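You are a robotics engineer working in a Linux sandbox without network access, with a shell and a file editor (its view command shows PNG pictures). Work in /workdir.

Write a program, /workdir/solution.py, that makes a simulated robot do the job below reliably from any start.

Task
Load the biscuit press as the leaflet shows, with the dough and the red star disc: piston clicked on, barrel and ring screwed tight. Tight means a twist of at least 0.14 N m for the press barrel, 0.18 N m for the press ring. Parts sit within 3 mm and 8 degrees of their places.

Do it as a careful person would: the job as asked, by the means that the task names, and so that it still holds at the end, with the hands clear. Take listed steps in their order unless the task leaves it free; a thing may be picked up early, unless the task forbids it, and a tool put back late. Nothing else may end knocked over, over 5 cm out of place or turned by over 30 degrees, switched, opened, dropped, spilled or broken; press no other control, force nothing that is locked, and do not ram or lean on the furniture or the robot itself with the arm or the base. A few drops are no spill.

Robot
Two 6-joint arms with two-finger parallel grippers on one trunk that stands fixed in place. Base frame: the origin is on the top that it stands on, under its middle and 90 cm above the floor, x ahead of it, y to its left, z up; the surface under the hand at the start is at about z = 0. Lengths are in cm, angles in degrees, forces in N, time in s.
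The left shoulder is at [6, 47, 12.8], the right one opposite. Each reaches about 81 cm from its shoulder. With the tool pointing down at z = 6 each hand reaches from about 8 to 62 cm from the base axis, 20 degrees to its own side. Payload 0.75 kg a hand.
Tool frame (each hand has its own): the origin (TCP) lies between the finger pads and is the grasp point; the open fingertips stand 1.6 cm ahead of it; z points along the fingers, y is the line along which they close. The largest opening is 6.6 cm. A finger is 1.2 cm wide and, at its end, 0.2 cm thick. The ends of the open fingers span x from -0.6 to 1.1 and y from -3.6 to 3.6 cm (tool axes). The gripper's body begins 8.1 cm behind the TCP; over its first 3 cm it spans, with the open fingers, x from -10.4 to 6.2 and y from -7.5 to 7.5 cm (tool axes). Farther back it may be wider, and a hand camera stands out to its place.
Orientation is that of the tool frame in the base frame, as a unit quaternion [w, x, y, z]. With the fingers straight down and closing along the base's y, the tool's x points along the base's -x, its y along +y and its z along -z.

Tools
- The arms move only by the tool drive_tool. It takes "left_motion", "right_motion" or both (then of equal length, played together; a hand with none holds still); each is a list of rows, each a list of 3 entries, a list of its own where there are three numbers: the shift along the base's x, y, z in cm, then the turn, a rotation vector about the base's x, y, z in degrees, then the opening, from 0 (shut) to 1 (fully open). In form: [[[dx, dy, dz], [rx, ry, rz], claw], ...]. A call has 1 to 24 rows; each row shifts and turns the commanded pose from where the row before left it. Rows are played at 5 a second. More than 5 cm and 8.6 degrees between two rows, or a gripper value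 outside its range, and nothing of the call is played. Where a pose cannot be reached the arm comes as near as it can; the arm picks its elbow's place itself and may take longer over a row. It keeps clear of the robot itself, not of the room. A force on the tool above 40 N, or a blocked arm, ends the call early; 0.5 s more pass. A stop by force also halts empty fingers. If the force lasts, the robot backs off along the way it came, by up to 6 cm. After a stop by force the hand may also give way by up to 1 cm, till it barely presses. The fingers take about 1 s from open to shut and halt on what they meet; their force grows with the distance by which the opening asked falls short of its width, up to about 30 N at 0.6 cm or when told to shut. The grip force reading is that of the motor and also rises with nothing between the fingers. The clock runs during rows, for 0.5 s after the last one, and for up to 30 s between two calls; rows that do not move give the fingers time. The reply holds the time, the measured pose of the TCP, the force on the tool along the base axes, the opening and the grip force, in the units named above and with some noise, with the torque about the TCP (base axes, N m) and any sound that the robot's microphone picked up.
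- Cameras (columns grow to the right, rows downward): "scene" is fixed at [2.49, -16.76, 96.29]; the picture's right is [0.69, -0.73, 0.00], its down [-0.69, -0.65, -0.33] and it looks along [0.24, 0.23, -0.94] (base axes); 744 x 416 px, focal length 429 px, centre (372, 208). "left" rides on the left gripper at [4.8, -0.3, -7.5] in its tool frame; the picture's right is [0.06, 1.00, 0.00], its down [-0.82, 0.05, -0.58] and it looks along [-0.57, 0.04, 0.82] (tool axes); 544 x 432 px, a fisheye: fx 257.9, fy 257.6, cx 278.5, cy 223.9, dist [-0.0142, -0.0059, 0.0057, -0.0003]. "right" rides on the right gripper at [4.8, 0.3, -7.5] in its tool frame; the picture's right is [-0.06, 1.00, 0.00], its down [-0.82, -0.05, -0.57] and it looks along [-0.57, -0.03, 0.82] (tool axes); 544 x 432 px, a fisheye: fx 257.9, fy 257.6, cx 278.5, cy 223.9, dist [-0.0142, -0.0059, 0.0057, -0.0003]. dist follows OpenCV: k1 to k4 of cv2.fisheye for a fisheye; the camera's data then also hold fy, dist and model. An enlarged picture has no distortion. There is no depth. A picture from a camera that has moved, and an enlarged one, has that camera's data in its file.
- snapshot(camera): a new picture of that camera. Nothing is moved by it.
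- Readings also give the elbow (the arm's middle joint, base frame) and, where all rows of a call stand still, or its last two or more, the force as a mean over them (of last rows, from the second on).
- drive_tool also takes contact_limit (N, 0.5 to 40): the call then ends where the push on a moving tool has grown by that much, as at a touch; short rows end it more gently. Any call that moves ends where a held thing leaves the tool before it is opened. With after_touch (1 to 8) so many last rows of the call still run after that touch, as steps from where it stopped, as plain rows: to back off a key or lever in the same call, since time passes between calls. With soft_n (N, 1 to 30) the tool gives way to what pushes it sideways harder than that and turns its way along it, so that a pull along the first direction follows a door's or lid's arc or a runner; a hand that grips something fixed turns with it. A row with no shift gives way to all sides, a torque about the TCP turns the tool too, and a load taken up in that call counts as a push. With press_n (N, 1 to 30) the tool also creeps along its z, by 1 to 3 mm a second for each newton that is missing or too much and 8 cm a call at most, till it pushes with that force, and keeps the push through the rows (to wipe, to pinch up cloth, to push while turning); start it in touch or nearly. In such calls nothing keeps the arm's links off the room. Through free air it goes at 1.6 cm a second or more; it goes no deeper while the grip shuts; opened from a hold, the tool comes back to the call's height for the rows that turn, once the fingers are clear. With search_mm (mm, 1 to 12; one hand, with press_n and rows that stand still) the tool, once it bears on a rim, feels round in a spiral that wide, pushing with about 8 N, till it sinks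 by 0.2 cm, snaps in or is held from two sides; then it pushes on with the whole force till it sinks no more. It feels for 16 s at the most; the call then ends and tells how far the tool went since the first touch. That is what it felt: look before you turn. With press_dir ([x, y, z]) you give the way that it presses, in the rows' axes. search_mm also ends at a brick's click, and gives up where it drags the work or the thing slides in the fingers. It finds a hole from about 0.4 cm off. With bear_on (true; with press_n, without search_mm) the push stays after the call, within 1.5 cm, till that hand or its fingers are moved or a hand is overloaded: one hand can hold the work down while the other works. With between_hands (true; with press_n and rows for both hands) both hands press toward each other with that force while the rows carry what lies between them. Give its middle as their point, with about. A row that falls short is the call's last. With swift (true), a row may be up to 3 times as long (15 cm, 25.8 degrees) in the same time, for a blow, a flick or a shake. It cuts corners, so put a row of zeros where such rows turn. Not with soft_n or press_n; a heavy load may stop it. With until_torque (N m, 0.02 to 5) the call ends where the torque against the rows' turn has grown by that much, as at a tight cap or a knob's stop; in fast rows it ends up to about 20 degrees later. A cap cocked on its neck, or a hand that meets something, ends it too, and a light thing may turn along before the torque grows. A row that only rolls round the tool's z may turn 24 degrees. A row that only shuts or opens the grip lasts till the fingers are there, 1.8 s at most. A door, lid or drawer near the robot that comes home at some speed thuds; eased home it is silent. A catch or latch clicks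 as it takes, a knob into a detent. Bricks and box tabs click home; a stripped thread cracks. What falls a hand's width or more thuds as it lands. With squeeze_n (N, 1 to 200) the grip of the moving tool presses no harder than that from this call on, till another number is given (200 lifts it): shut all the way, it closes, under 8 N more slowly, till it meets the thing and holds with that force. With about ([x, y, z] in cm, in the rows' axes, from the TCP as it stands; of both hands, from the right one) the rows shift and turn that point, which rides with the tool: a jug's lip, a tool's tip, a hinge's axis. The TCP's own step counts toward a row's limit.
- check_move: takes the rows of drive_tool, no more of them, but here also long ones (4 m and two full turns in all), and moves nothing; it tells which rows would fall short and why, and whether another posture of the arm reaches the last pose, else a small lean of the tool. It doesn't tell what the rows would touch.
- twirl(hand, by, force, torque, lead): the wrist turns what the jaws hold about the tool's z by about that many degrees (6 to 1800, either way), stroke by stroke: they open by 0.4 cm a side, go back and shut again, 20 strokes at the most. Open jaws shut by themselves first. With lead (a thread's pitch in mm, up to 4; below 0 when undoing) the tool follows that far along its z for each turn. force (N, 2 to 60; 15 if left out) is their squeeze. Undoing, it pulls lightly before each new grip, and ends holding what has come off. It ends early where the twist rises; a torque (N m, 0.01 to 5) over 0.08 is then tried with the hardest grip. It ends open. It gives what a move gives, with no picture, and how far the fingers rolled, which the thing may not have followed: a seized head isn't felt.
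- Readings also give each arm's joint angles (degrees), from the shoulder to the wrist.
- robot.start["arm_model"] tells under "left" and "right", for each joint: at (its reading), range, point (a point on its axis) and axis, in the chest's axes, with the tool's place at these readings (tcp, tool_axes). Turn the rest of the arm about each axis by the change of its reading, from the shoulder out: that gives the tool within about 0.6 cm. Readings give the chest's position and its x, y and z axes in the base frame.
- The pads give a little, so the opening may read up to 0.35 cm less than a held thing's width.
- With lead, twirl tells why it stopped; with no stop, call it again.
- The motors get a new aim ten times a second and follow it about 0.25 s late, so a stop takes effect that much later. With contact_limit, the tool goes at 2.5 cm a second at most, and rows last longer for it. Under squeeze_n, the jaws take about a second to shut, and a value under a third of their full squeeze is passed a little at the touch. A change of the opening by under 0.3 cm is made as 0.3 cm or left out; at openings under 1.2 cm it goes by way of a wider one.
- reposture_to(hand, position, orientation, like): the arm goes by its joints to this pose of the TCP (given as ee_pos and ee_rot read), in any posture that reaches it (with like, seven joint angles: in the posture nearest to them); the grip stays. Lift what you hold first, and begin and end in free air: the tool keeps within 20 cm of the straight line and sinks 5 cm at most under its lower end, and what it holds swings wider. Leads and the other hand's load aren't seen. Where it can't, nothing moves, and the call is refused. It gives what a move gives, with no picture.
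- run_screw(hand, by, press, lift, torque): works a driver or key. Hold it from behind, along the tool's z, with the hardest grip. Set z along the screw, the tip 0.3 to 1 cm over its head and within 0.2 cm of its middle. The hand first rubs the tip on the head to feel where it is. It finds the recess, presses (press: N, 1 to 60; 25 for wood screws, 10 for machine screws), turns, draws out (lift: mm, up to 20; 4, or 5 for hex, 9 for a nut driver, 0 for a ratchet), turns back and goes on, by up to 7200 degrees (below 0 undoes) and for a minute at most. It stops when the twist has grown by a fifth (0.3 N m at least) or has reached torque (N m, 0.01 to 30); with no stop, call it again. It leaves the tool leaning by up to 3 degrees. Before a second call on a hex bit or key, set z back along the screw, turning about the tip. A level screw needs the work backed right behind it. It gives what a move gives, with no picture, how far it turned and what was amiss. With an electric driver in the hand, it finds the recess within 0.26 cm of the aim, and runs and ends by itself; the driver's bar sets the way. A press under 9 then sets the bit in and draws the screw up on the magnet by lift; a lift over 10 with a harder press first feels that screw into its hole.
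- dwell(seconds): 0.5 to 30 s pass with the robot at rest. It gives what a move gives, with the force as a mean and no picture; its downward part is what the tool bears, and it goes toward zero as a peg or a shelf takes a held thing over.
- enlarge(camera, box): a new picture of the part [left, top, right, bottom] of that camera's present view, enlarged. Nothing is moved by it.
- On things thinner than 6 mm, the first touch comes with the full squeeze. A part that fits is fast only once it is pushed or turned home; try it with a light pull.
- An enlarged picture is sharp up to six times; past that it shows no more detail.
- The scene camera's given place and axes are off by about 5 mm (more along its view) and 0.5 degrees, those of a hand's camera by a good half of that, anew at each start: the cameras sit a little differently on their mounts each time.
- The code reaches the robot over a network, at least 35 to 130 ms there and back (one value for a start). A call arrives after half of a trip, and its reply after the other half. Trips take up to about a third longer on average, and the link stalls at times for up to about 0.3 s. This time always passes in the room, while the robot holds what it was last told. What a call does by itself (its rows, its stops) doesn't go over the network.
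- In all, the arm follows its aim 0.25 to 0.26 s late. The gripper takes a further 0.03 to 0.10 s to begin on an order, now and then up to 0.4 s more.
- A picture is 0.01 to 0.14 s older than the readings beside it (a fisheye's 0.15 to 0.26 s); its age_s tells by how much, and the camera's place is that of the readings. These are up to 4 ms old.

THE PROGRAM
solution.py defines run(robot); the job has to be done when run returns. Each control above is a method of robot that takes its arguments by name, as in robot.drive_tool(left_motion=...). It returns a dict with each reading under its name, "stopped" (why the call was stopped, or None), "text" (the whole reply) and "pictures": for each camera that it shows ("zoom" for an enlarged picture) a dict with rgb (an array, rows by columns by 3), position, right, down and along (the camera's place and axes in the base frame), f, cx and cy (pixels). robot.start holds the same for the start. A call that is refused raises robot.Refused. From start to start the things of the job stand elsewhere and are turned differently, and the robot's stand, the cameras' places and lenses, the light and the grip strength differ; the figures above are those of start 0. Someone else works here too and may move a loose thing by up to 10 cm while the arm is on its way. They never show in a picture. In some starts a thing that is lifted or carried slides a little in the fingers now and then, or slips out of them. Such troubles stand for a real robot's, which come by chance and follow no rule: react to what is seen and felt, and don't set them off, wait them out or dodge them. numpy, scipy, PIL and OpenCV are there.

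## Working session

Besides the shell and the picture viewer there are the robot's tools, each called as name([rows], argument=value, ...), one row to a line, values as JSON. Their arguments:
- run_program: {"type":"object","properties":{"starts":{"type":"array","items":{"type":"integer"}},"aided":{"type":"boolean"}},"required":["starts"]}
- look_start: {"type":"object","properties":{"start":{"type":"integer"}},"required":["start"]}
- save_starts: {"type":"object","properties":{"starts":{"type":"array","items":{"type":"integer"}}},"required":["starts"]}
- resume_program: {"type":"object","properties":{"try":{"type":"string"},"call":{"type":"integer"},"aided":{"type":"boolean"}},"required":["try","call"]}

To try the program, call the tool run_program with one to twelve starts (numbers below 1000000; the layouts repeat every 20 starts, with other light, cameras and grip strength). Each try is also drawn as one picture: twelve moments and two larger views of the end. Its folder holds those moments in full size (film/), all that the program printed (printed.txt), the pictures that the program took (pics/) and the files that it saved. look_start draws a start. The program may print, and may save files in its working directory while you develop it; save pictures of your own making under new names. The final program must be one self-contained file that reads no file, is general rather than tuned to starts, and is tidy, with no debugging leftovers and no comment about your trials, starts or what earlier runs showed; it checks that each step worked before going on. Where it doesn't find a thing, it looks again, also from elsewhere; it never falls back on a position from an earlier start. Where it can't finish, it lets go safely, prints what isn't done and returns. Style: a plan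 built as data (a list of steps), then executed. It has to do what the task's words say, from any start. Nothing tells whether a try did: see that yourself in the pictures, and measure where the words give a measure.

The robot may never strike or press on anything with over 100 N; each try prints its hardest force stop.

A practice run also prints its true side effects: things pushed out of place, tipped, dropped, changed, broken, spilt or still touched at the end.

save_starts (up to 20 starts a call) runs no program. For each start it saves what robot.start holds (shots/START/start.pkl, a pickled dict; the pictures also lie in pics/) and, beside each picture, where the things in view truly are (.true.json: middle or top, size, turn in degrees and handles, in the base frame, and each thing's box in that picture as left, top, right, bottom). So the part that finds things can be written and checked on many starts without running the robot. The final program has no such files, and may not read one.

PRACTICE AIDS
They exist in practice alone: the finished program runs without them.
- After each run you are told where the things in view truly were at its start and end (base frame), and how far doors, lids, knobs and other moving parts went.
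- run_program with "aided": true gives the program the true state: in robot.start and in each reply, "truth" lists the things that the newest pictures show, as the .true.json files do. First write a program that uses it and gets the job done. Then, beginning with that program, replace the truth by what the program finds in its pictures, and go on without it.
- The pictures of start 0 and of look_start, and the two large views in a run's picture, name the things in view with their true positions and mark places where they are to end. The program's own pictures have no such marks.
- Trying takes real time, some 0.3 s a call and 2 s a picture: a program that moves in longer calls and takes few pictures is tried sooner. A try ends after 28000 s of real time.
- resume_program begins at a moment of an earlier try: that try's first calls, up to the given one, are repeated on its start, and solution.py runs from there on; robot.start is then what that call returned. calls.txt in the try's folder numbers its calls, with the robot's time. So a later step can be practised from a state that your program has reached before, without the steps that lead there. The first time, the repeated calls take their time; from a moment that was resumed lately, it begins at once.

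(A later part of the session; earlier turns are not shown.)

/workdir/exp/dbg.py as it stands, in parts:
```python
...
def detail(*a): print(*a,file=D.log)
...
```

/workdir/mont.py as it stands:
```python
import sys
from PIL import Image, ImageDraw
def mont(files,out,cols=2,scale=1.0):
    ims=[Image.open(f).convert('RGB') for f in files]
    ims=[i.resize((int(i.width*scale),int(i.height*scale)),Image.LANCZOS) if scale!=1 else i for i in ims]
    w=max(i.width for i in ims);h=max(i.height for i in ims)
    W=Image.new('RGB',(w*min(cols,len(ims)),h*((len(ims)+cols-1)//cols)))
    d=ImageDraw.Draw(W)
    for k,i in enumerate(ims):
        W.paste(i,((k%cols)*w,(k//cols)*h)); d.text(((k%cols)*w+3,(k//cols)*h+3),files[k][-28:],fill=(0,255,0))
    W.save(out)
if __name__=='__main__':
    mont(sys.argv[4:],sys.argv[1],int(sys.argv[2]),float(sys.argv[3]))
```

run_program(starts=[3,9,15,19], aided=true)

```text
start 3: the program ran to its end; ended at 807 s after 722 calls; force stops 0; side effects: none; picture: runs/018_start3/film.png
truly, at the start (base frame, cm): biscuit press head middle [18.4, 0.6, 4.4], turned 19.0 degrees; dough roll middle [29.5, -13.9, 4.3], turned -43.0 degrees; star disc middle [21.0, -13.2, 1.9], turned -90.0 degrees; press piston middle [25.0, 18.0, 1.3], turned 3.0 degrees; press barrel middle [30.8, 24.8, 6.4], turned -82.0 degrees; press ring middle [18.6, 29.4, 1.3], turned -65.0 degrees; press parts tray middle [25.9, 24.1, 0.6], turned -82.0 degrees; press disc tray middle [26.0, -18.0, 0.7], turned -90.0 degrees; bar disc middle [31.0, -22.8, 1.9], turned -90.0 degrees; flower disc middle [21.0, -22.8, 1.9], turned -90.0 degrees; biscuit press leaflet middle [60.3, 11.2, 13.3], turned -89.0 degrees
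truly, at the end (base frame, cm): biscuit press head middle [19.7, 1.8, 4.4], turned -28.0 degrees; dough roll middle [19.7, 2.0, 13.2], turned -113.0 degrees; star disc middle [19.7, 1.8, 17.9], turned -167.0 degrees; press piston middle [19.6, 1.8, 8.4], turned -107.0 degrees; press barrel middle [19.6, 1.8, 12.0], turned 18.0 degrees; press ring middle [19.6, 1.8, 17.8], turned -151.0 degrees; press parts tray middle [25.8, 24.3, 0.6], turned -82.0 degrees; flower disc middle [21.0, -22.8, 1.9], turned -90.0 degrees; bar disc middle [31.0, -22.8, 1.9], turned -90.0 degrees; press disc tray middle [26.0, -18.0, 0.7], turned -90.0 degrees; chopping board middle [60.0, -32.0, 0.7], turned 90.0 degrees
   find head: err 0.6 barrel: err 0.5 dough: err 0.8 disc: err 1.9 ring: err 0.4 piston: err 0.5
   TEXT 100 ['heard: snap']
DONE 806.7 722

start 9: the program ran to its end; ended at 555 s after 454 calls; force stops 0; side effects: none; picture: runs/018_start9/film.png
truly, at the start (base frame, cm): biscuit press head middle [27.3, 1.3, 4.4], turned 129.0 degrees; dough roll middle [29.7, -15.2, 4.3], turned -167.0 degrees; star disc middle [20.8, -14.2, 1.9], turned -81.0 degrees; press piston middle [21.0, 19.5, 1.3], turned -90.0 degrees; press barrel middle [31.0, 24.0, 6.4], turned -90.0 degrees; press ring middle [21.0, 28.5, 1.3], turned -90.0 degrees; biscuit press leaflet middle [51.3, 16.3, 13.3], turned -95.0 degrees; press parts tray middle [26.0, 24.0, 0.6], turned -90.0 degrees; bar disc middle [32.3, -22.1, 1.9], turned -81.0 degrees; press disc tray middle [26.5, -18.2, 0.7], turned -81.0 degrees; flower disc middle [22.4, -23.7, 1.9], turned -81.0 degrees; chopping board middle [60.0, -32.0, 0.7], turned 90.0 degrees
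truly, at the end (base frame, cm): biscuit press head middle [30.0, 3.1, 4.4], turned 132.0 degrees; dough roll middle [30.8, 4.7, 20.1], turned -162.0 degrees; star disc middle [20.8, -14.2, 1.9], turned -81.0 degrees; press barrel middle [30.0, 3.1, 12.0], turned 70.0 degrees; press ring middle [21.0, 28.5, 1.3], turned -90.0 degrees; flower disc middle [22.4, -23.7, 1.9], turned -81.0 degrees; press parts tray middle [26.0, 24.0, 0.6], turned -90.0 degrees; bar disc middle [32.3, -22.1, 1.9], turned -81.0 degrees; press disc tray middle [26.5, -18.2, 0.7], turned -81.0 degrees; biscuit press leaflet middle [51.3, 16.3, 13.3], turned -95.0 degrees; chopping board middle [60.0, -32.0, 0.7], turned 90.0 degrees
   find head: err 0.7 barrel: err 0.5 dough: err 0.7 disc: err 0.7 ring: err 0.3 piston: err 0.4
   TEXT 91 ['heard: snap']
TROUBLE put_on dough stopped in row 1 (right hand): the held thing left the tool; the commanded pose is now the call 398
   find dough: NOT FOUND at [30.8, 4.7, 20.1] tilt 56
TROUBLE put_on dough the dough is not to be seen call 451

start 15: the program ran to its end; ended at 744 s after 643 calls; force stops 0; side effects: none; picture: runs/018_start15/film.png
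truly, at the start (base frame, cm): biscuit press head middle [30.5, -8.6, 4.4], turned 70.0 degrees; dough roll middle [36.0, -23.2, 4.3], turned -90.0 degrees; star disc middle [26.0, -23.2, 1.9], turned -90.0 degrees; press piston middle [29.3, 10.4, 1.3], turned -109.0 degrees; press barrel middle [38.2, 14.1, 6.4], turned -91.0 degrees; press ring middle [28.3, 18.8, 1.3], turned -91.0 degrees; bar disc middle [36.0, -32.8, 1.9], turned -90.0 degrees; press disc tray middle [31.0, -28.0, 0.7], turned -90.0 degrees; flower disc middle [26.0, -32.8, 1.9], turned -90.0 degrees; press parts tray middle [33.2, 14.2, 0.6], turned -91.0 degrees; biscuit press leaflet middle [59.5, 1.3, 13.3], turned -81.0 degrees; chopping board middle [65.0, -42.0, 0.7], turned 90.0 degrees
truly, at the end (base frame, cm): biscuit press head middle [31.1, -8.6, 4.4], turned -16.0 degrees; dough roll middle [31.3, -8.5, 13.2], turned -126.0 degrees; star disc middle [31.0, -8.6, 17.9], turned -137.0 degrees; press piston middle [31.1, -8.6, 8.4], turned 137.0 degrees; press barrel middle [31.1, -8.6, 12.0], turned -18.0 degrees; press ring middle [31.1, -8.6, 17.8], turned 31.0 degrees; flower disc middle [26.0, -32.8, 1.9], turned -90.0 degrees; bar disc middle [36.0, -32.8, 1.9], turned -90.0 degrees; press disc tray middle [31.0, -28.0, 0.7], turned -90.0 degrees; press parts tray middle [33.2, 14.2, 0.6], turned -91.0 degrees
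   find head: err 0.4 barrel: err 0.7 dough: err 0.2 disc: err 0.2 ring: err 0.3 piston: err 0.3
   TEXT 108 ['heard: snap']
DONE 743.9 643

start 19: the program ran to its end; ended at 828 s after 723 calls; force stops 0; side effects: none; picture: runs/018_start19/film.png
truly, at the start (base frame, cm): biscuit press head middle [24.6, 8.3, 4.4], turned -124.0 degrees; dough roll middle [31.2, -8.3, 4.3], turned -93.0 degrees; star disc middle [21.2, -7.8, 1.9], turned -93.0 degrees; press piston middle [23.6, 25.3, 1.3], turned -88.0 degrees; press barrel middle [33.5, 30.1, 6.4], turned -88.0 degrees; press ring middle [23.3, 34.3, 1.3], turned -88.0 degrees; press disc tray middle [26.0, -12.8, 0.7], turned -93.0 degrees; bar disc middle [30.7, -17.9, 1.9], turned -93.0 degrees; flower disc middle [20.7, -17.4, 1.9], turned -93.0 degrees; press parts tray middle [28.5, 30.0, 0.6], turned -88.0 degrees; biscuit press leaflet middle [57.4, 18.1, 13.3], turned -76.0 degrees
truly, at the end (base frame, cm): biscuit press head middle [25.0, 10.6, 4.4], turned 87.0 degrees; dough roll middle [25.2, 10.8, 13.2], turned 164.0 degrees; star disc middle [25.1, 10.6, 17.9], turned 147.0 degrees; press piston middle [25.0, 10.6, 8.4], turned 168.0 degrees; press barrel middle [25.0, 10.6, 12.0], turned -90.0 degrees; press ring middle [25.0, 10.6, 17.8], turned -38.0 degrees; press parts tray middle [28.5, 30.0, 0.6], turned -88.0 degrees; flower disc middle [20.7, -17.4, 1.9], turned -93.0 degrees; bar disc middle [30.7, -17.9, 1.9], turned -93.0 degrees; press disc tray middle [26.0, -12.8, 0.7], turned -93.0 degrees; biscuit press leaflet middle [57.4, 18.1, 13.3], turned -76.0 degrees
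   find head: err 1.1 barrel: err 1.5 dough: err 0.5 disc: err 1.0 ring: err 1.6 piston: err 0.2
TROUBLE put_on piston the piston is not where it was call 39
   find piston: err 0.5 at [26.9, 23.8, 1.3] tilt 0
   TEXT 118 ['heard: snap']
TROUBLE tighten barrel the barrel is not tight call 347
DONE 827.4 723
```

```bash
cd /workdir && cat > seg.sh <<'EOF'
#!/bin/bash
# seg.sh rundir from to  : detail lines between two calls
awk -v a=$2 -v b=$3 '{ if ($1 ~ /^[0-9]+$/) n=$1; if (n>=a && n<=b) print }' /workdir/runs/$1/detail.txt | grep -v "TRUTH\|descend ->" | sed 's/  */ /g; s/\[ /[/g; s/ \]/]/g' | cut -c1-${4:-170}
EOF
chmod +x seg.sh; grep "STEP\|TRUTH.*head\|plan_tr" runs/018_start9/detail.txt | cut -c1-120; ./seg.sh 018_start9 345 400
```

```text
STEP 0_0 prepare cameras call 0 t 0.0
   TRUTH  head [27.3, 1.3, 4.4] yaw 129.0 tilt 0 [0.0, 8.7]
STEP 1_0 put_on piston call 5 t 7.0
   plan_transfer piston -> left yaw -46 lean 18 cost 9.5
   TRUTH  head [27.3, 1.2, 4.4] yaw 129.0 tilt 0 [0.0, 8.7]
STEP 2_0 click piston call 72 t 81.5
   TRUTH  head [27.1, 1.5, 4.4] yaw 129.0 tilt 0 [0.0, 8.7]
STEP 3_0 put_on barrel call 104 t 112.8
   plan_transfer barrel -> left yaw -42 lean 18 cost 10.0
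   TRUTH  head [27.2, 1.5, 4.4] yaw 129.0 tilt 0 [0.0, 8.7]
STEP 4_0 screw barrel call 162 t 170.9
   TRUTH  head [30.1, 3.2, 4.4] yaw 152.0 tilt 0 [0.0, 8.7]
STEP 5_0 tighten barrel call 303 t 371.1
   TRUTH  head [30.0, 3.1, 4.4] yaw 132.0 tilt 0 [0.0, 8.7]
STEP 6_0 put_on dough call 344 t 420.0
   plan_transfer dough -> right yaw 37 lean 37 cost 11.4
   TRUTH  head [30.0, 3.1, 4.4] yaw 132.0 tilt 0 [0.0, 8.7]
STEP 6_1 put_on dough call 408 t 491.7
   TRUTH  head [30.0, 3.1, 4.4] yaw 132.0 tilt 0 [0.0, 8.7]
 345 go.move l n21 t425 [24.37 37.18 26.45] lean [2.09 -0.8] roll 1 N -9.3 T 0.02 w 6.56 g 0
 346 go.move r n12 t428 [27.49 -17.67 16.74] lean [-26.76 -21.46] roll 37 N 4.2 T -0.08 w 6.60 g 0
 [44] sight mid [30.38 -15.35 5.41] moved [0.08 0.15 -0.1] tilt [0.1 -0.18] match 0.85 seen 1.00
 348 take.move r n5 t430 [29.82 -15.57 11.98] lean [-27.28 -20.69] roll 45 N 3.7 T -0.06 w 6.60 g 0
 349 take.descend r n2 t431 [30.04 -15.4 11.66] lean [-27.35 -21.01] roll 45 N 3.8 T -0.08 w 6.60 g 0
 350 take.descend r n2 t432 [29.97 -15.72 11.16] lean [-27.45 -20.81] roll 47 N 2.1 T -0.09 w 6.60 g 0
 351 take.descend r n1 t433 [29.9 -15.52 10.94] lean [-27.52 -20.86] roll 48 N 3.5 T -0.12 w 6.60 g 0
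 [45] sight mid [30.35 -15.22 5.46] moved [-0.03 0.01 -0.02] tilt [-0.18 0.13] match 0.85 seen 1.00
 353 take.descend r n2 t435 [29.86 -15.52 10.65] lean [-27.55 -20.83] roll 49 N 3.5 T -0.08 w 6.60 g 0
 354 take.descend r n2 t436 [29.92 -15.55 10.2] lean [-27.23 -21.05] roll 48 N 3.4 T 0.06 w 6.60 g 0
 355 take.descend r n2 t437 [29.88 -15.59 9.76] lean [-27.16 -21.25] roll 50 N 3.3 T -0.08 w 6.60 g 0
 356 take.descend r n2 t438 [29.97 -15.56 9.3] lean [-27.57 -20.65] roll 53 N 4.0 T -0.08 w 6.60 g 0
 357 take.descend r n1 t439 [29.95 -15.56 9.] lean [-27.6 -20.69] roll 54 N 2.1 T -0.08 w 6.60 g 0
 358 take.descend r n1 t440 [29.81 -15.42 8.76] lean [-27.24 -21.08] roll 54 N 2.6 T 0.08 w 6.60 g 0
 359 take.descend r n1 t440 [29.89 -15.46 8.66] lean [-27.16 -21.28] roll 54 N 3.9 T -0.04 w 6.60 g 0
 360 take.set_opening r n3 t444 [29.97 -15.55 8.51] lean [-27.44 -21.04] roll 56 N 2.3 T -0.09 w 3.52 g 4
 361 take.rise r n2 t445 [29.88 -15.65 8.49] lean [-27.34 -20.49] roll 54 N -3.9 T 0.04 w 3.52 g 4 foot [30.23 -15.42 0.25]
 362 take.rise r n2 t446 [29.82 -15.67 8.52] lean [-26.89 -20.45] roll 53 N -4.5 T -0.09 w 3.52 g 3 foot [30.09 -15.45 0.28]
 363 take.rise r n2 t447 [29.9 -15.63 8.91] lean [-27.19 -20.82] roll 53 N -7.8 T 0.14 w 3.52 g 3 foot [30.22 -15.34 0.67]
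 364 take.rise r n2 t448 [30.09 -15.55 9.37] lean [-27.64 -20.96] roll 52 N -7.2 T 0.09 w 3.52 g 3 foot [30.49 -15.23 1.13]
 365 take.rise r n2 t449 [30. -15.56 9.96] lean [-27.57 -21.31] roll 51 N -6.2 T 0.06 w 3.52 g 3 foot [30.39 -15.17 1.72]
 [46] check_grip mid [31.24 -14.62 6.56] moved [0.87 0.59 -0.36] tilt [-3.18 -3.13] match 0.58 seen 0.87
 367 go.move r n16 t453 [30.11 3.05 32.05] lean [-13.92 -28.6] roll 1 N 1.5 T 0.01 w 3.52 g 3 foot [30.7 4.27 23.44]
 [47] sight mid [30.66 3.13 9.16] moved [0.76 -0.29 -0.12] tilt [0.26 -0.16] match 0.61 seen 0.52
 369 insert.descend r n4 t455 [29.58 2.92 30.03] lean [-12.94 -27.71] roll 0 N -6.3 T 0.02 w 3.52 g 4 foot [30.07 3.95 21.39]
 370 insert.descend r n2 t456 [29.38 2.38 30.] lean [-13.28 -28.2] roll 0 N -6.9 T -0.02 w 3.52 g 3 foot [29.9 3.51 21.37]
 [48] check_grip mid [29.96 3.52 26.45] moved [0.04 0. -0.11] tilt [0.4 0.42] match 0.52 seen 0.87
 [49] sight_top mid [30.02 3.36 17.97] moved [0. -0.03 0.] tilt [0.07 -0.17] match 0.66 seen 0.68
 373 insert.descend r n4 t458 [29.39 1.95 28.61] lean [-13.78 -28.42] roll 1 N -7.0 T -0.01 w 3.52 g 4 foot [29.98 3.11 19.97]
 374 insert.descend r n3 t459 [29.52 2.13 28.2] lean [-13.84 -28.84] roll 1 N -5.0 T 0.04 w 3.52 g 4 foot [30.13 3.36 19.58]
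 375 insert.descend r n2 t460 [29.46 2.16 27.37] lean [-13.8 -28.55] roll 1 N -5.0 T -0.05 w 3.52 g 4 foot [30.05 3.34 18.74]
 376 insert.descend r n1 t461 [29.26 2.2 27.31] lean [-13.52 -28.64] roll 0 N -4.0 T 0.04 w 3.52 g 3 foot [29.84 3.39 18.67]
 377 insert.descend r n1 t462 [29.41 2.11 26.8] lean [-13.63 -28.4] roll 0 N -5.0 T -0.04 w 3.52 g 3 foot [29.99 3.26 18.16]
 378 insert.descend r n1 t463 [29.46 2.13 26.83] lean [-13.78 -28.42] roll 1 N -3.7 T 0.03 w 3.52 g 3 foot [30.05 3.29 18.19]
 379 insert.descend r n1 t464 [29.54 2.11 26.83] lean [-13.47 -28.55] roll 0 N -2.6 T 0.01 w 3.52 g 4 foot [30.07 3.3 18.19]
 380 insert.descend r n1 t465 [29.54 2.1 26.93] lean [-13.55 -28.63] roll 0 N -2.0 T -0.04 w 3.52 g 3 foot [30.09 3.3 18.29]
 381 insert.descend r n1 t466 [29.49 2.14 26.97] lean [-13.71 -28.66] roll 0 N -2.1 T -0.02 w 3.52 g 4 foot [30.08 3.34 18.34]
 382 insert.descend r n1 t466 [29.43 2.27 26.9] lean [-13.93 -28.82] roll 0 N -2.6 T -0.04 w 3.52 g 3 foot [30.07 3.49 18.28]
 383 insert.descend r n1 t467 [29.37 2.22 26.68] lean [-13.71 -28.66] roll 0 N -1.3 T 0.04 w 3.52 g 4 foot [29.96 3.42 18.05]
 384 insert.descend r n1 t468 [29.36 2.22 26.27] lean [-13.57 -28.48] roll 0 N -1.5 T -0.02 w 3.52 g 4 foot [29.93 3.38 17.63]
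 385 insert.descend r n1 t469 [29.36 2.22 26.18] lean [-13.82 -28.86] roll 0 N -1.8 T 0.06 w 3.52 g 4 foot [29.97 3.45 17.56]
 386 insert.descend r n1 t470 [29.37 2.23 26.11] lean [-13.79 -28.92] roll 0 N -0.7 T -0.02 w 3.52 g 3 foot [29.97 3.47 17.49]
 387 insert.descend r n1 t471 [29.36 2.22 26.1] lean [-13.78 -28.92] roll 0 N 2.1 T -0.05 w 3.52 g 4 foot [29.96 3.46 17.48]
 388 insert.descend r n1 t472 [29.34 2.17 26.05] lean [-13.57 -28.8] roll 0 N 3.8 T 0.03 w 3.52 g 3 foot [29.92 3.38 17.42]
 389 insert.descend r n1 t472 [29.34 2.18 25.83] lean [-13.5 -28.51] roll 0 N 5.1 T -0.03 w 3.54 g 4 foot [29.91 3.34 17.19]
 390 insert.descend r n1 t473 [29.42 2.24 25.63] lean [-13.66 -28.59] roll 0 N 4.8 T -0.04 w 3.54 g 4 foot [29.99 3.43 16.99]
 391 insert.descend r n1 t474 [29.42 2.24 25.12] lean [-13.48 -28.62] roll 0 N 4.1 T 0.01 w 3.56 g 5 foot [29.96 3.43 16.48]
 392 insert.descend r n1 t475 [29.41 2.19 24.61] lean [-13.44 -28.36] roll 0 N 2.3 T 0.03 w 3.54 g 4 foot [29.94 3.34 15.96]
 393 insert.descend r n1 t476 [29.51 2.15 24.] lean [-13.95 -28.28] roll 1 N -0.3 T -0.13 w 3.56 g 5 foot [30.1 3.3 15.36]
 394 insert.descend r n1 t477 [29.63 2.06 23.77] lean [-13.77 -28.2] roll 0 N 2.3 T -0.04 w 3.54 g 4 foot [30.22 3.18 15.12]
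 395 insert.descend r n2 t478 [29.63 2.18 23.4] lean [-13.7 -28.52] roll 0 N 2.9 T -0.03 w 3.52 g 4 foot [30.21 3.35 14.76]
 396 insert.descend r n1 t479 [29.56 2.1 22.84] lean [-13.65 -28.39] roll 0 N 1.4 T -0.03 w 3.50 g 2 foot [30.14 3.24 14.2]
 397 insert.descend r n1 t480 [29.48 2.15 22.43] lean [-13.71 -28.37] roll 1 N 1.6 T -0.07 w 3.50 g 3 foot [30.06 3.3 13.79]
 398 insert.descend r n1 t481 [29.36 2.06 21.72] lean [-13.34 -28.16] roll 1 N 1.3 T 0.00 w 2.90 g 0 foot [29.87 3.17 13.07]
 TEXT 398 ['stopped in row 1 (right hand): the held thing left the tool; the commanded pose is now the measured one']
TROUBLE put_on dough stopped in row 1 (right hand): the held thing left the tool; the commanded pose is now the call 398
 400 let_go.set_opening r n3 t483 [29.3 2.07 21.74] lean [-13.43 -28.2] roll 1 N -0.2 T -0.06 w 6.60 g 0 foot [29.83 3.19 13.09]
```

```bash
cd /workdir/runs/018_start9 && python3 ../../mont.py /tmp/m.png 3 0.9 o045* o046* o047* o048* o049* film/11*; cd /workdir; ./seg.sh 018_start9 162 303 150 | grep -v "rise\|descend" | head -75
```

```text
 163 go.move l n24 t177 [27.26 1.96 24.28] lean [-2.85 0.91] roll -121 N 3.0 T -0.00 w 6.60 g 0
 164 go.move l n13 t180 [27.23 1.43 22.34] lean [0.86 -4.29] roll -160 N -7.4 T 0.05 w 6.60 g 0
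 [28] sight mid [27.01 2.22 9.55] moved [-0.11 0.18 0.] tilt [1.25 -0.51] match 0.84 seen 1.00
 [29] sight_on_press mid [27.22 1.99 18.68] moved [0.03 0. -0.03] tilt [0.31 -0.09] match 0.83 seen 1.00
 sight_on_press barrel -> 6.72 match 0.83 tilt 0.3
 [30] sight_top mid [27.23 1.99 18.69] moved [0.04 -0. 0.01] tilt [0.23 -0.05] match 0.82 seen 1.00
 179 grip_to_turn.set_opening l n3 t193 [27.19 2.07 18.55] lean [-0.04 0.19] roll -159 N -4.0 T 0.02 w 4.93 g 33
 180 screw.bear l n5 t195 [27.46 2.35 18.59] lean [0.9 -0.02] roll -118 N 5.4 T 0.04 w 4.93 g 33
 181 screw.bear l n5 t197 [27.47 2.04 18.56] lean [1.16 0.33] roll -79 N 6.3 T 0.06 w 4.93 g 32
 182 screw.bear l n5 t198 [27.16 1.93 18.53] lean [1.38 -0.11] roll -39 N 6.0 T 0.04 w 4.93 g 33
 183 screw.bear l n5 t200 [27.02 1.75 18.49] lean [0.85 0.19] roll 1 N -0.1 T 0.04 w 4.93 g 33
 184 screw.bear l n5 t202 [26.87 1.77 18.43] lean [1.07 0.51] roll 41 N 1.0 T 0.10 w 4.93 g 33
 185 screw.bear l n5 t203 [26.8 1.83 18.38] lean [1.18 0.59] roll 81 N 3.2 T -0.00 w 4.93 g 33
 186 screw.bear l n5 t205 [27.09 1.98 18.32] lean [0.26 0.49] roll 122 N 7.1 T 0.04 w 4.93 g 33
 187 screw.bear l n5 t207 [27.85 2.41 18.27] lean [0.38 0.09] roll 162 N 9.8 T -0.02 w 4.93 g 32
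 188 leave_press.ease_off l n1 t208 [27.86 2.41 18.28] lean [0.51 -0.21] roll 162 N 7.9 T 0.01 w 4.93 g 33
 189 leave_press.ease_off l n2 t208 [27.89 2.36 18.29] lean [0.72 -0.3] roll 162 N 4.2 T 0.01 w 4.93 g 32
 190 leave_press.ease_off l n1 t209 [28.06 2.44 18.35] lean [0.27 -0.48] roll 162 N -4.7 T -0.02 w 4.93 g 33
 191 let_go.set_opening l n3 t211 [28.12 2.45 18.38] lean [0.27 -0.48] roll 162 N -2.4 T 0.02 w 6.60 g 0
 195 go.move l n24 t219 [28.23 2.28 22.16] lean [-0.2 -1.24] roll 62 N 1.3 T 0.03 w 6.60 g 0
 196 go.move l n24 t225 [28.2 1.96 21.11] lean [1.95 -1.4] roll -112 N -6.8 T -0.01 w 6.60 g 0
 197 go.move l n17 t229 [28.27 2.06 21.] lean [1.45 -0.96] roll -159 N -5.5 T -0.02 w 6.60 g 0
 [31] sight mid [28.23 2.52 9.54] moved [0.18 0.07 0.1] tilt [0.27 0.02] match 0.81 seen 1.00
 [32] sight_on_press mid [28.12 2.46 18.4] moved [0.02 0. -0.03] tilt [0.17 -0.14] match 0.84 seen 1.00
 sight_on_press barrel -> 6.42 match 0.84 tilt 0.2
 [33] sight_top mid [28.11 2.45 18.43] moved [0.01 -0.01 0.04] tilt [0.13 -0.07] match 0.83 seen 1.00
 216 grip_to_turn.set_opening l n3 t246 [28.05 2.5 18.25] lean [-0.14 -0.29] roll -159 N 8.7 T -0.05 w 4.86 g 33
 217 screw.bear l n5 t248 [28.2 2.52 18.21] lean [0.56 -0.23] roll -119 N 1.1 T 0.06 w 4.86 g 33
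 218 screw.bear l n5 t249 [28.11 2.35 18.17] lean [1. 0.25] roll -79 N 4.9 T 0.06 w 4.86 g 33
 219 screw.bear l n5 t251 [27.98 2.24 18.15] lean [0.64 0.33] roll -39 N 4.2 T 0.09 w 4.86 g 32
 220 screw.bear l n5 t252 [27.86 2.14 18.09] lean [0.5 0.45] roll 1 N 2.0 T 0.05 w 4.86 g 33
 221 screw.bear l n5 t254 [27.73 2.26 18.05] lean [0.02 0.82] roll 41 N 5.6 T 0.03 w 4.86 g 33
 222 screw.bear l n5 t256 [27.74 2.55 18.04] lean [0.11 -0.04] roll 82 N 9.1 T 0.05 w 4.86 g 33
 223 screw.bear l n5 t257 [28.36 2.77 18.02] lean [0.29 -0.52] roll 122 N 10.5 T 0.04 w 4.86 g 32
 224 screw.bear l n5 t259 [29.08 2.75 17.95] lean [-0.03 0.3] roll 161 N 3.3 T 0.01 w 4.86 g 32
 225 let_go.set_opening l n3 t260 [28.93 2.67 17.91] lean [0.14 0.1] roll 162 N 3.0 T 0.02 w 6.56 g 0
 232 go.move l n24 t272 [29.02 2.52 22.22] lean [-0.47 -1.57] roll 62 N 2.8 T -0.01 w 6.56 g 0
 233 go.move l n24 t278 [28.94 2.24 21.17] lean [2.31 -1.18] roll -111 N -5.5 T 0.03 w 6.56 g 0
 234 go.move l n17 t282 [29.09 2.31 20.68] lean [1.41 -0.72] roll -159 N -6.6 T -0.02 w 6.56 g 0
 [34] sight mid [29.15 2.82 9.4] moved [0.07 0.08 0.06] tilt [0.18 -0.01] match 0.78 seen 1.00
 [35] sight_on_press mid [29.14 2.77 18.1] moved [0.02 -0.02 -0.03] tilt [0.03 -0.16] match 0.85 seen 1.00
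 sight_on_press barrel -> 6.13 match 0.85 tilt 0.2
 [36] sight_top mid [29.13 2.77 18.16] moved [0.01 -0.02 0.06] tilt [0.07 -0.11] match 0.83 seen 1.00
 247 grip_to_turn.set_opening l n3 t294 [29.12 2.79 17.89] lean [-0.25 0.06] roll -159 N -7.2 T -0.05 w 4.91 g 33
 248 screw.bear l n5 t296 [29.07 2.98 17.89] lean [1.26 0.35] roll -119 N 2.2 T 0.00 w 4.91 g 33
 249 screw.bear l n5 t297 [29.12 2.91 17.85] lean [1.37 0.02] roll -79 N 6.0 T 0.04 w 4.91 g 33
 250 screw.bear l n5 t299 [28.99 2.69 17.83] lean [1.08 0.19] roll -39 N 6.6 T 0.04 w 4.91 g 33
 251 screw.bear l n5 t300 [29.02 2.77 17.85] lean [1.33 0.01] roll 1 N 6.7 T 0.05 w 4.91 g 33
 252 screw.bear l n5 t302 [29.23 2.69 17.82] lean [1.1 0.31] roll 41 N 2.9 T -0.02 w 4.91 g 33
 253 screw.bear l n5 t304 [29.3 2.71 17.76] lean [1.28 0.41] roll 81 N -0.4 T 0.05 w 4.91 g 32
 254 screw.bear l n5 t306 [29.31 2.77 17.71] lean [0.55 0.71] roll 121 N 1.3 T 0.09 w 4.86 g 32
 255 screw.bear l n5 t307 [29.2 2.78 17.67] lean [0.49 0.43] roll 161 N 1.8 T 0.03 w 4.86 g 31
 256 let_go.set_opening l n3 t309 [29.25 2.73 17.66] lean [0.32 0.63] roll 161 N -0.1 T -0.06 w 6.58 g 0
 265 go.move l n24 t322 [29.42 2.81 22.41] lean [-0.94 -1.45] roll 61 N 4.2 T 0.01 w 6.58 g 0
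 266 go.move l n24 t328 [29.33 2.28 21.28] lean [2.73 -0.98] roll -112 N -7.6 T 0.02 w 6.58 g 0
 267 go.move l n17 t332 [29.5 2.36 21.07] lean [1.77 0.02] roll -159 N -6.9 T 0.02 w 6.58 g 0
 [37] sight mid [29.25 2.9 9.3] moved [0.06 0.13 0.02] tilt [0.09 -0.03] match 0.78 seen 1.00
 [38] sight_on_press mid [29.22 2.88 18.] moved [-0.02 0.01 0.03] tilt [0.13 -0.16] match 0.85 seen 1.00
 sight_on_press barrel -> 6.03 match 0.85 tilt 0.2
 [39] sight_top mid [29.22 2.88 18.01] moved [-0.01 0.01 0.01] tilt [0.1 -0.14] match 0.84 seen 1.00
 284 grip_to_turn.set_opening l n3 t348 [29.16 2.92 17.57] lean [-0.18 0.13] roll -159 N -7.3 T 0.04 w 4.93 g 33
 285 screw.bear l n5 t349 [29.08 3.22 17.58] lean [1.4 0.29] roll -118 N 5.2 T 0.07 w 4.91 g 32
 286 screw.bear l n5 t351 [29.19 2.83 17.56] lean [1.23 0.12] roll -79 N 4.9 T 0.01 w 4.91 g 33
 287 screw.bear l n5 t353 [29.16 2.81 17.55] lean [1.44 0.22] roll -39 N -0.2 T 0.05 w 4.91 g 33
 288 screw.bear l n5 t354 [29.11 2.6 17.43] lean [1.18 0.63] roll 2 N 1.5 T 0.09 w 4.91 g 33
 289 screw.bear l n5 t356 [28.93 2.57 17.38] lean [0.82 0.82] roll 42 N -0.4 T 0.05 w 4.91 g 32
 290 screw.bear l n5 t358 [28.93 2.72 17.29] lean [0.61 0.56] roll 82 N 4.2 T 0.10 w 4.86 g 31
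 291 screw.bear l n5 t360 [29.88 3.35 17.19] lean [-0.04 0.12] roll 122 N 4.8 T 0.19 w 4.86 g 31
 292 let_go.set_opening l n3 t362 [29.98 3.44 17.15] lean [-0.03 0.11] roll 123 N 2.1 T 0.02 w 6.56 g 0
 [40] sight_on_press mid [29.83 3.43 17.77] moved [-0.05 0.08 -0.2] tilt [0.33 -0.2] match 0.77 seen 1.00
 sight_on_press barrel -> 5.80 match 0.77 tilt 0.4
STEP 5_0 tighten barrel call 303 t 371.1
```

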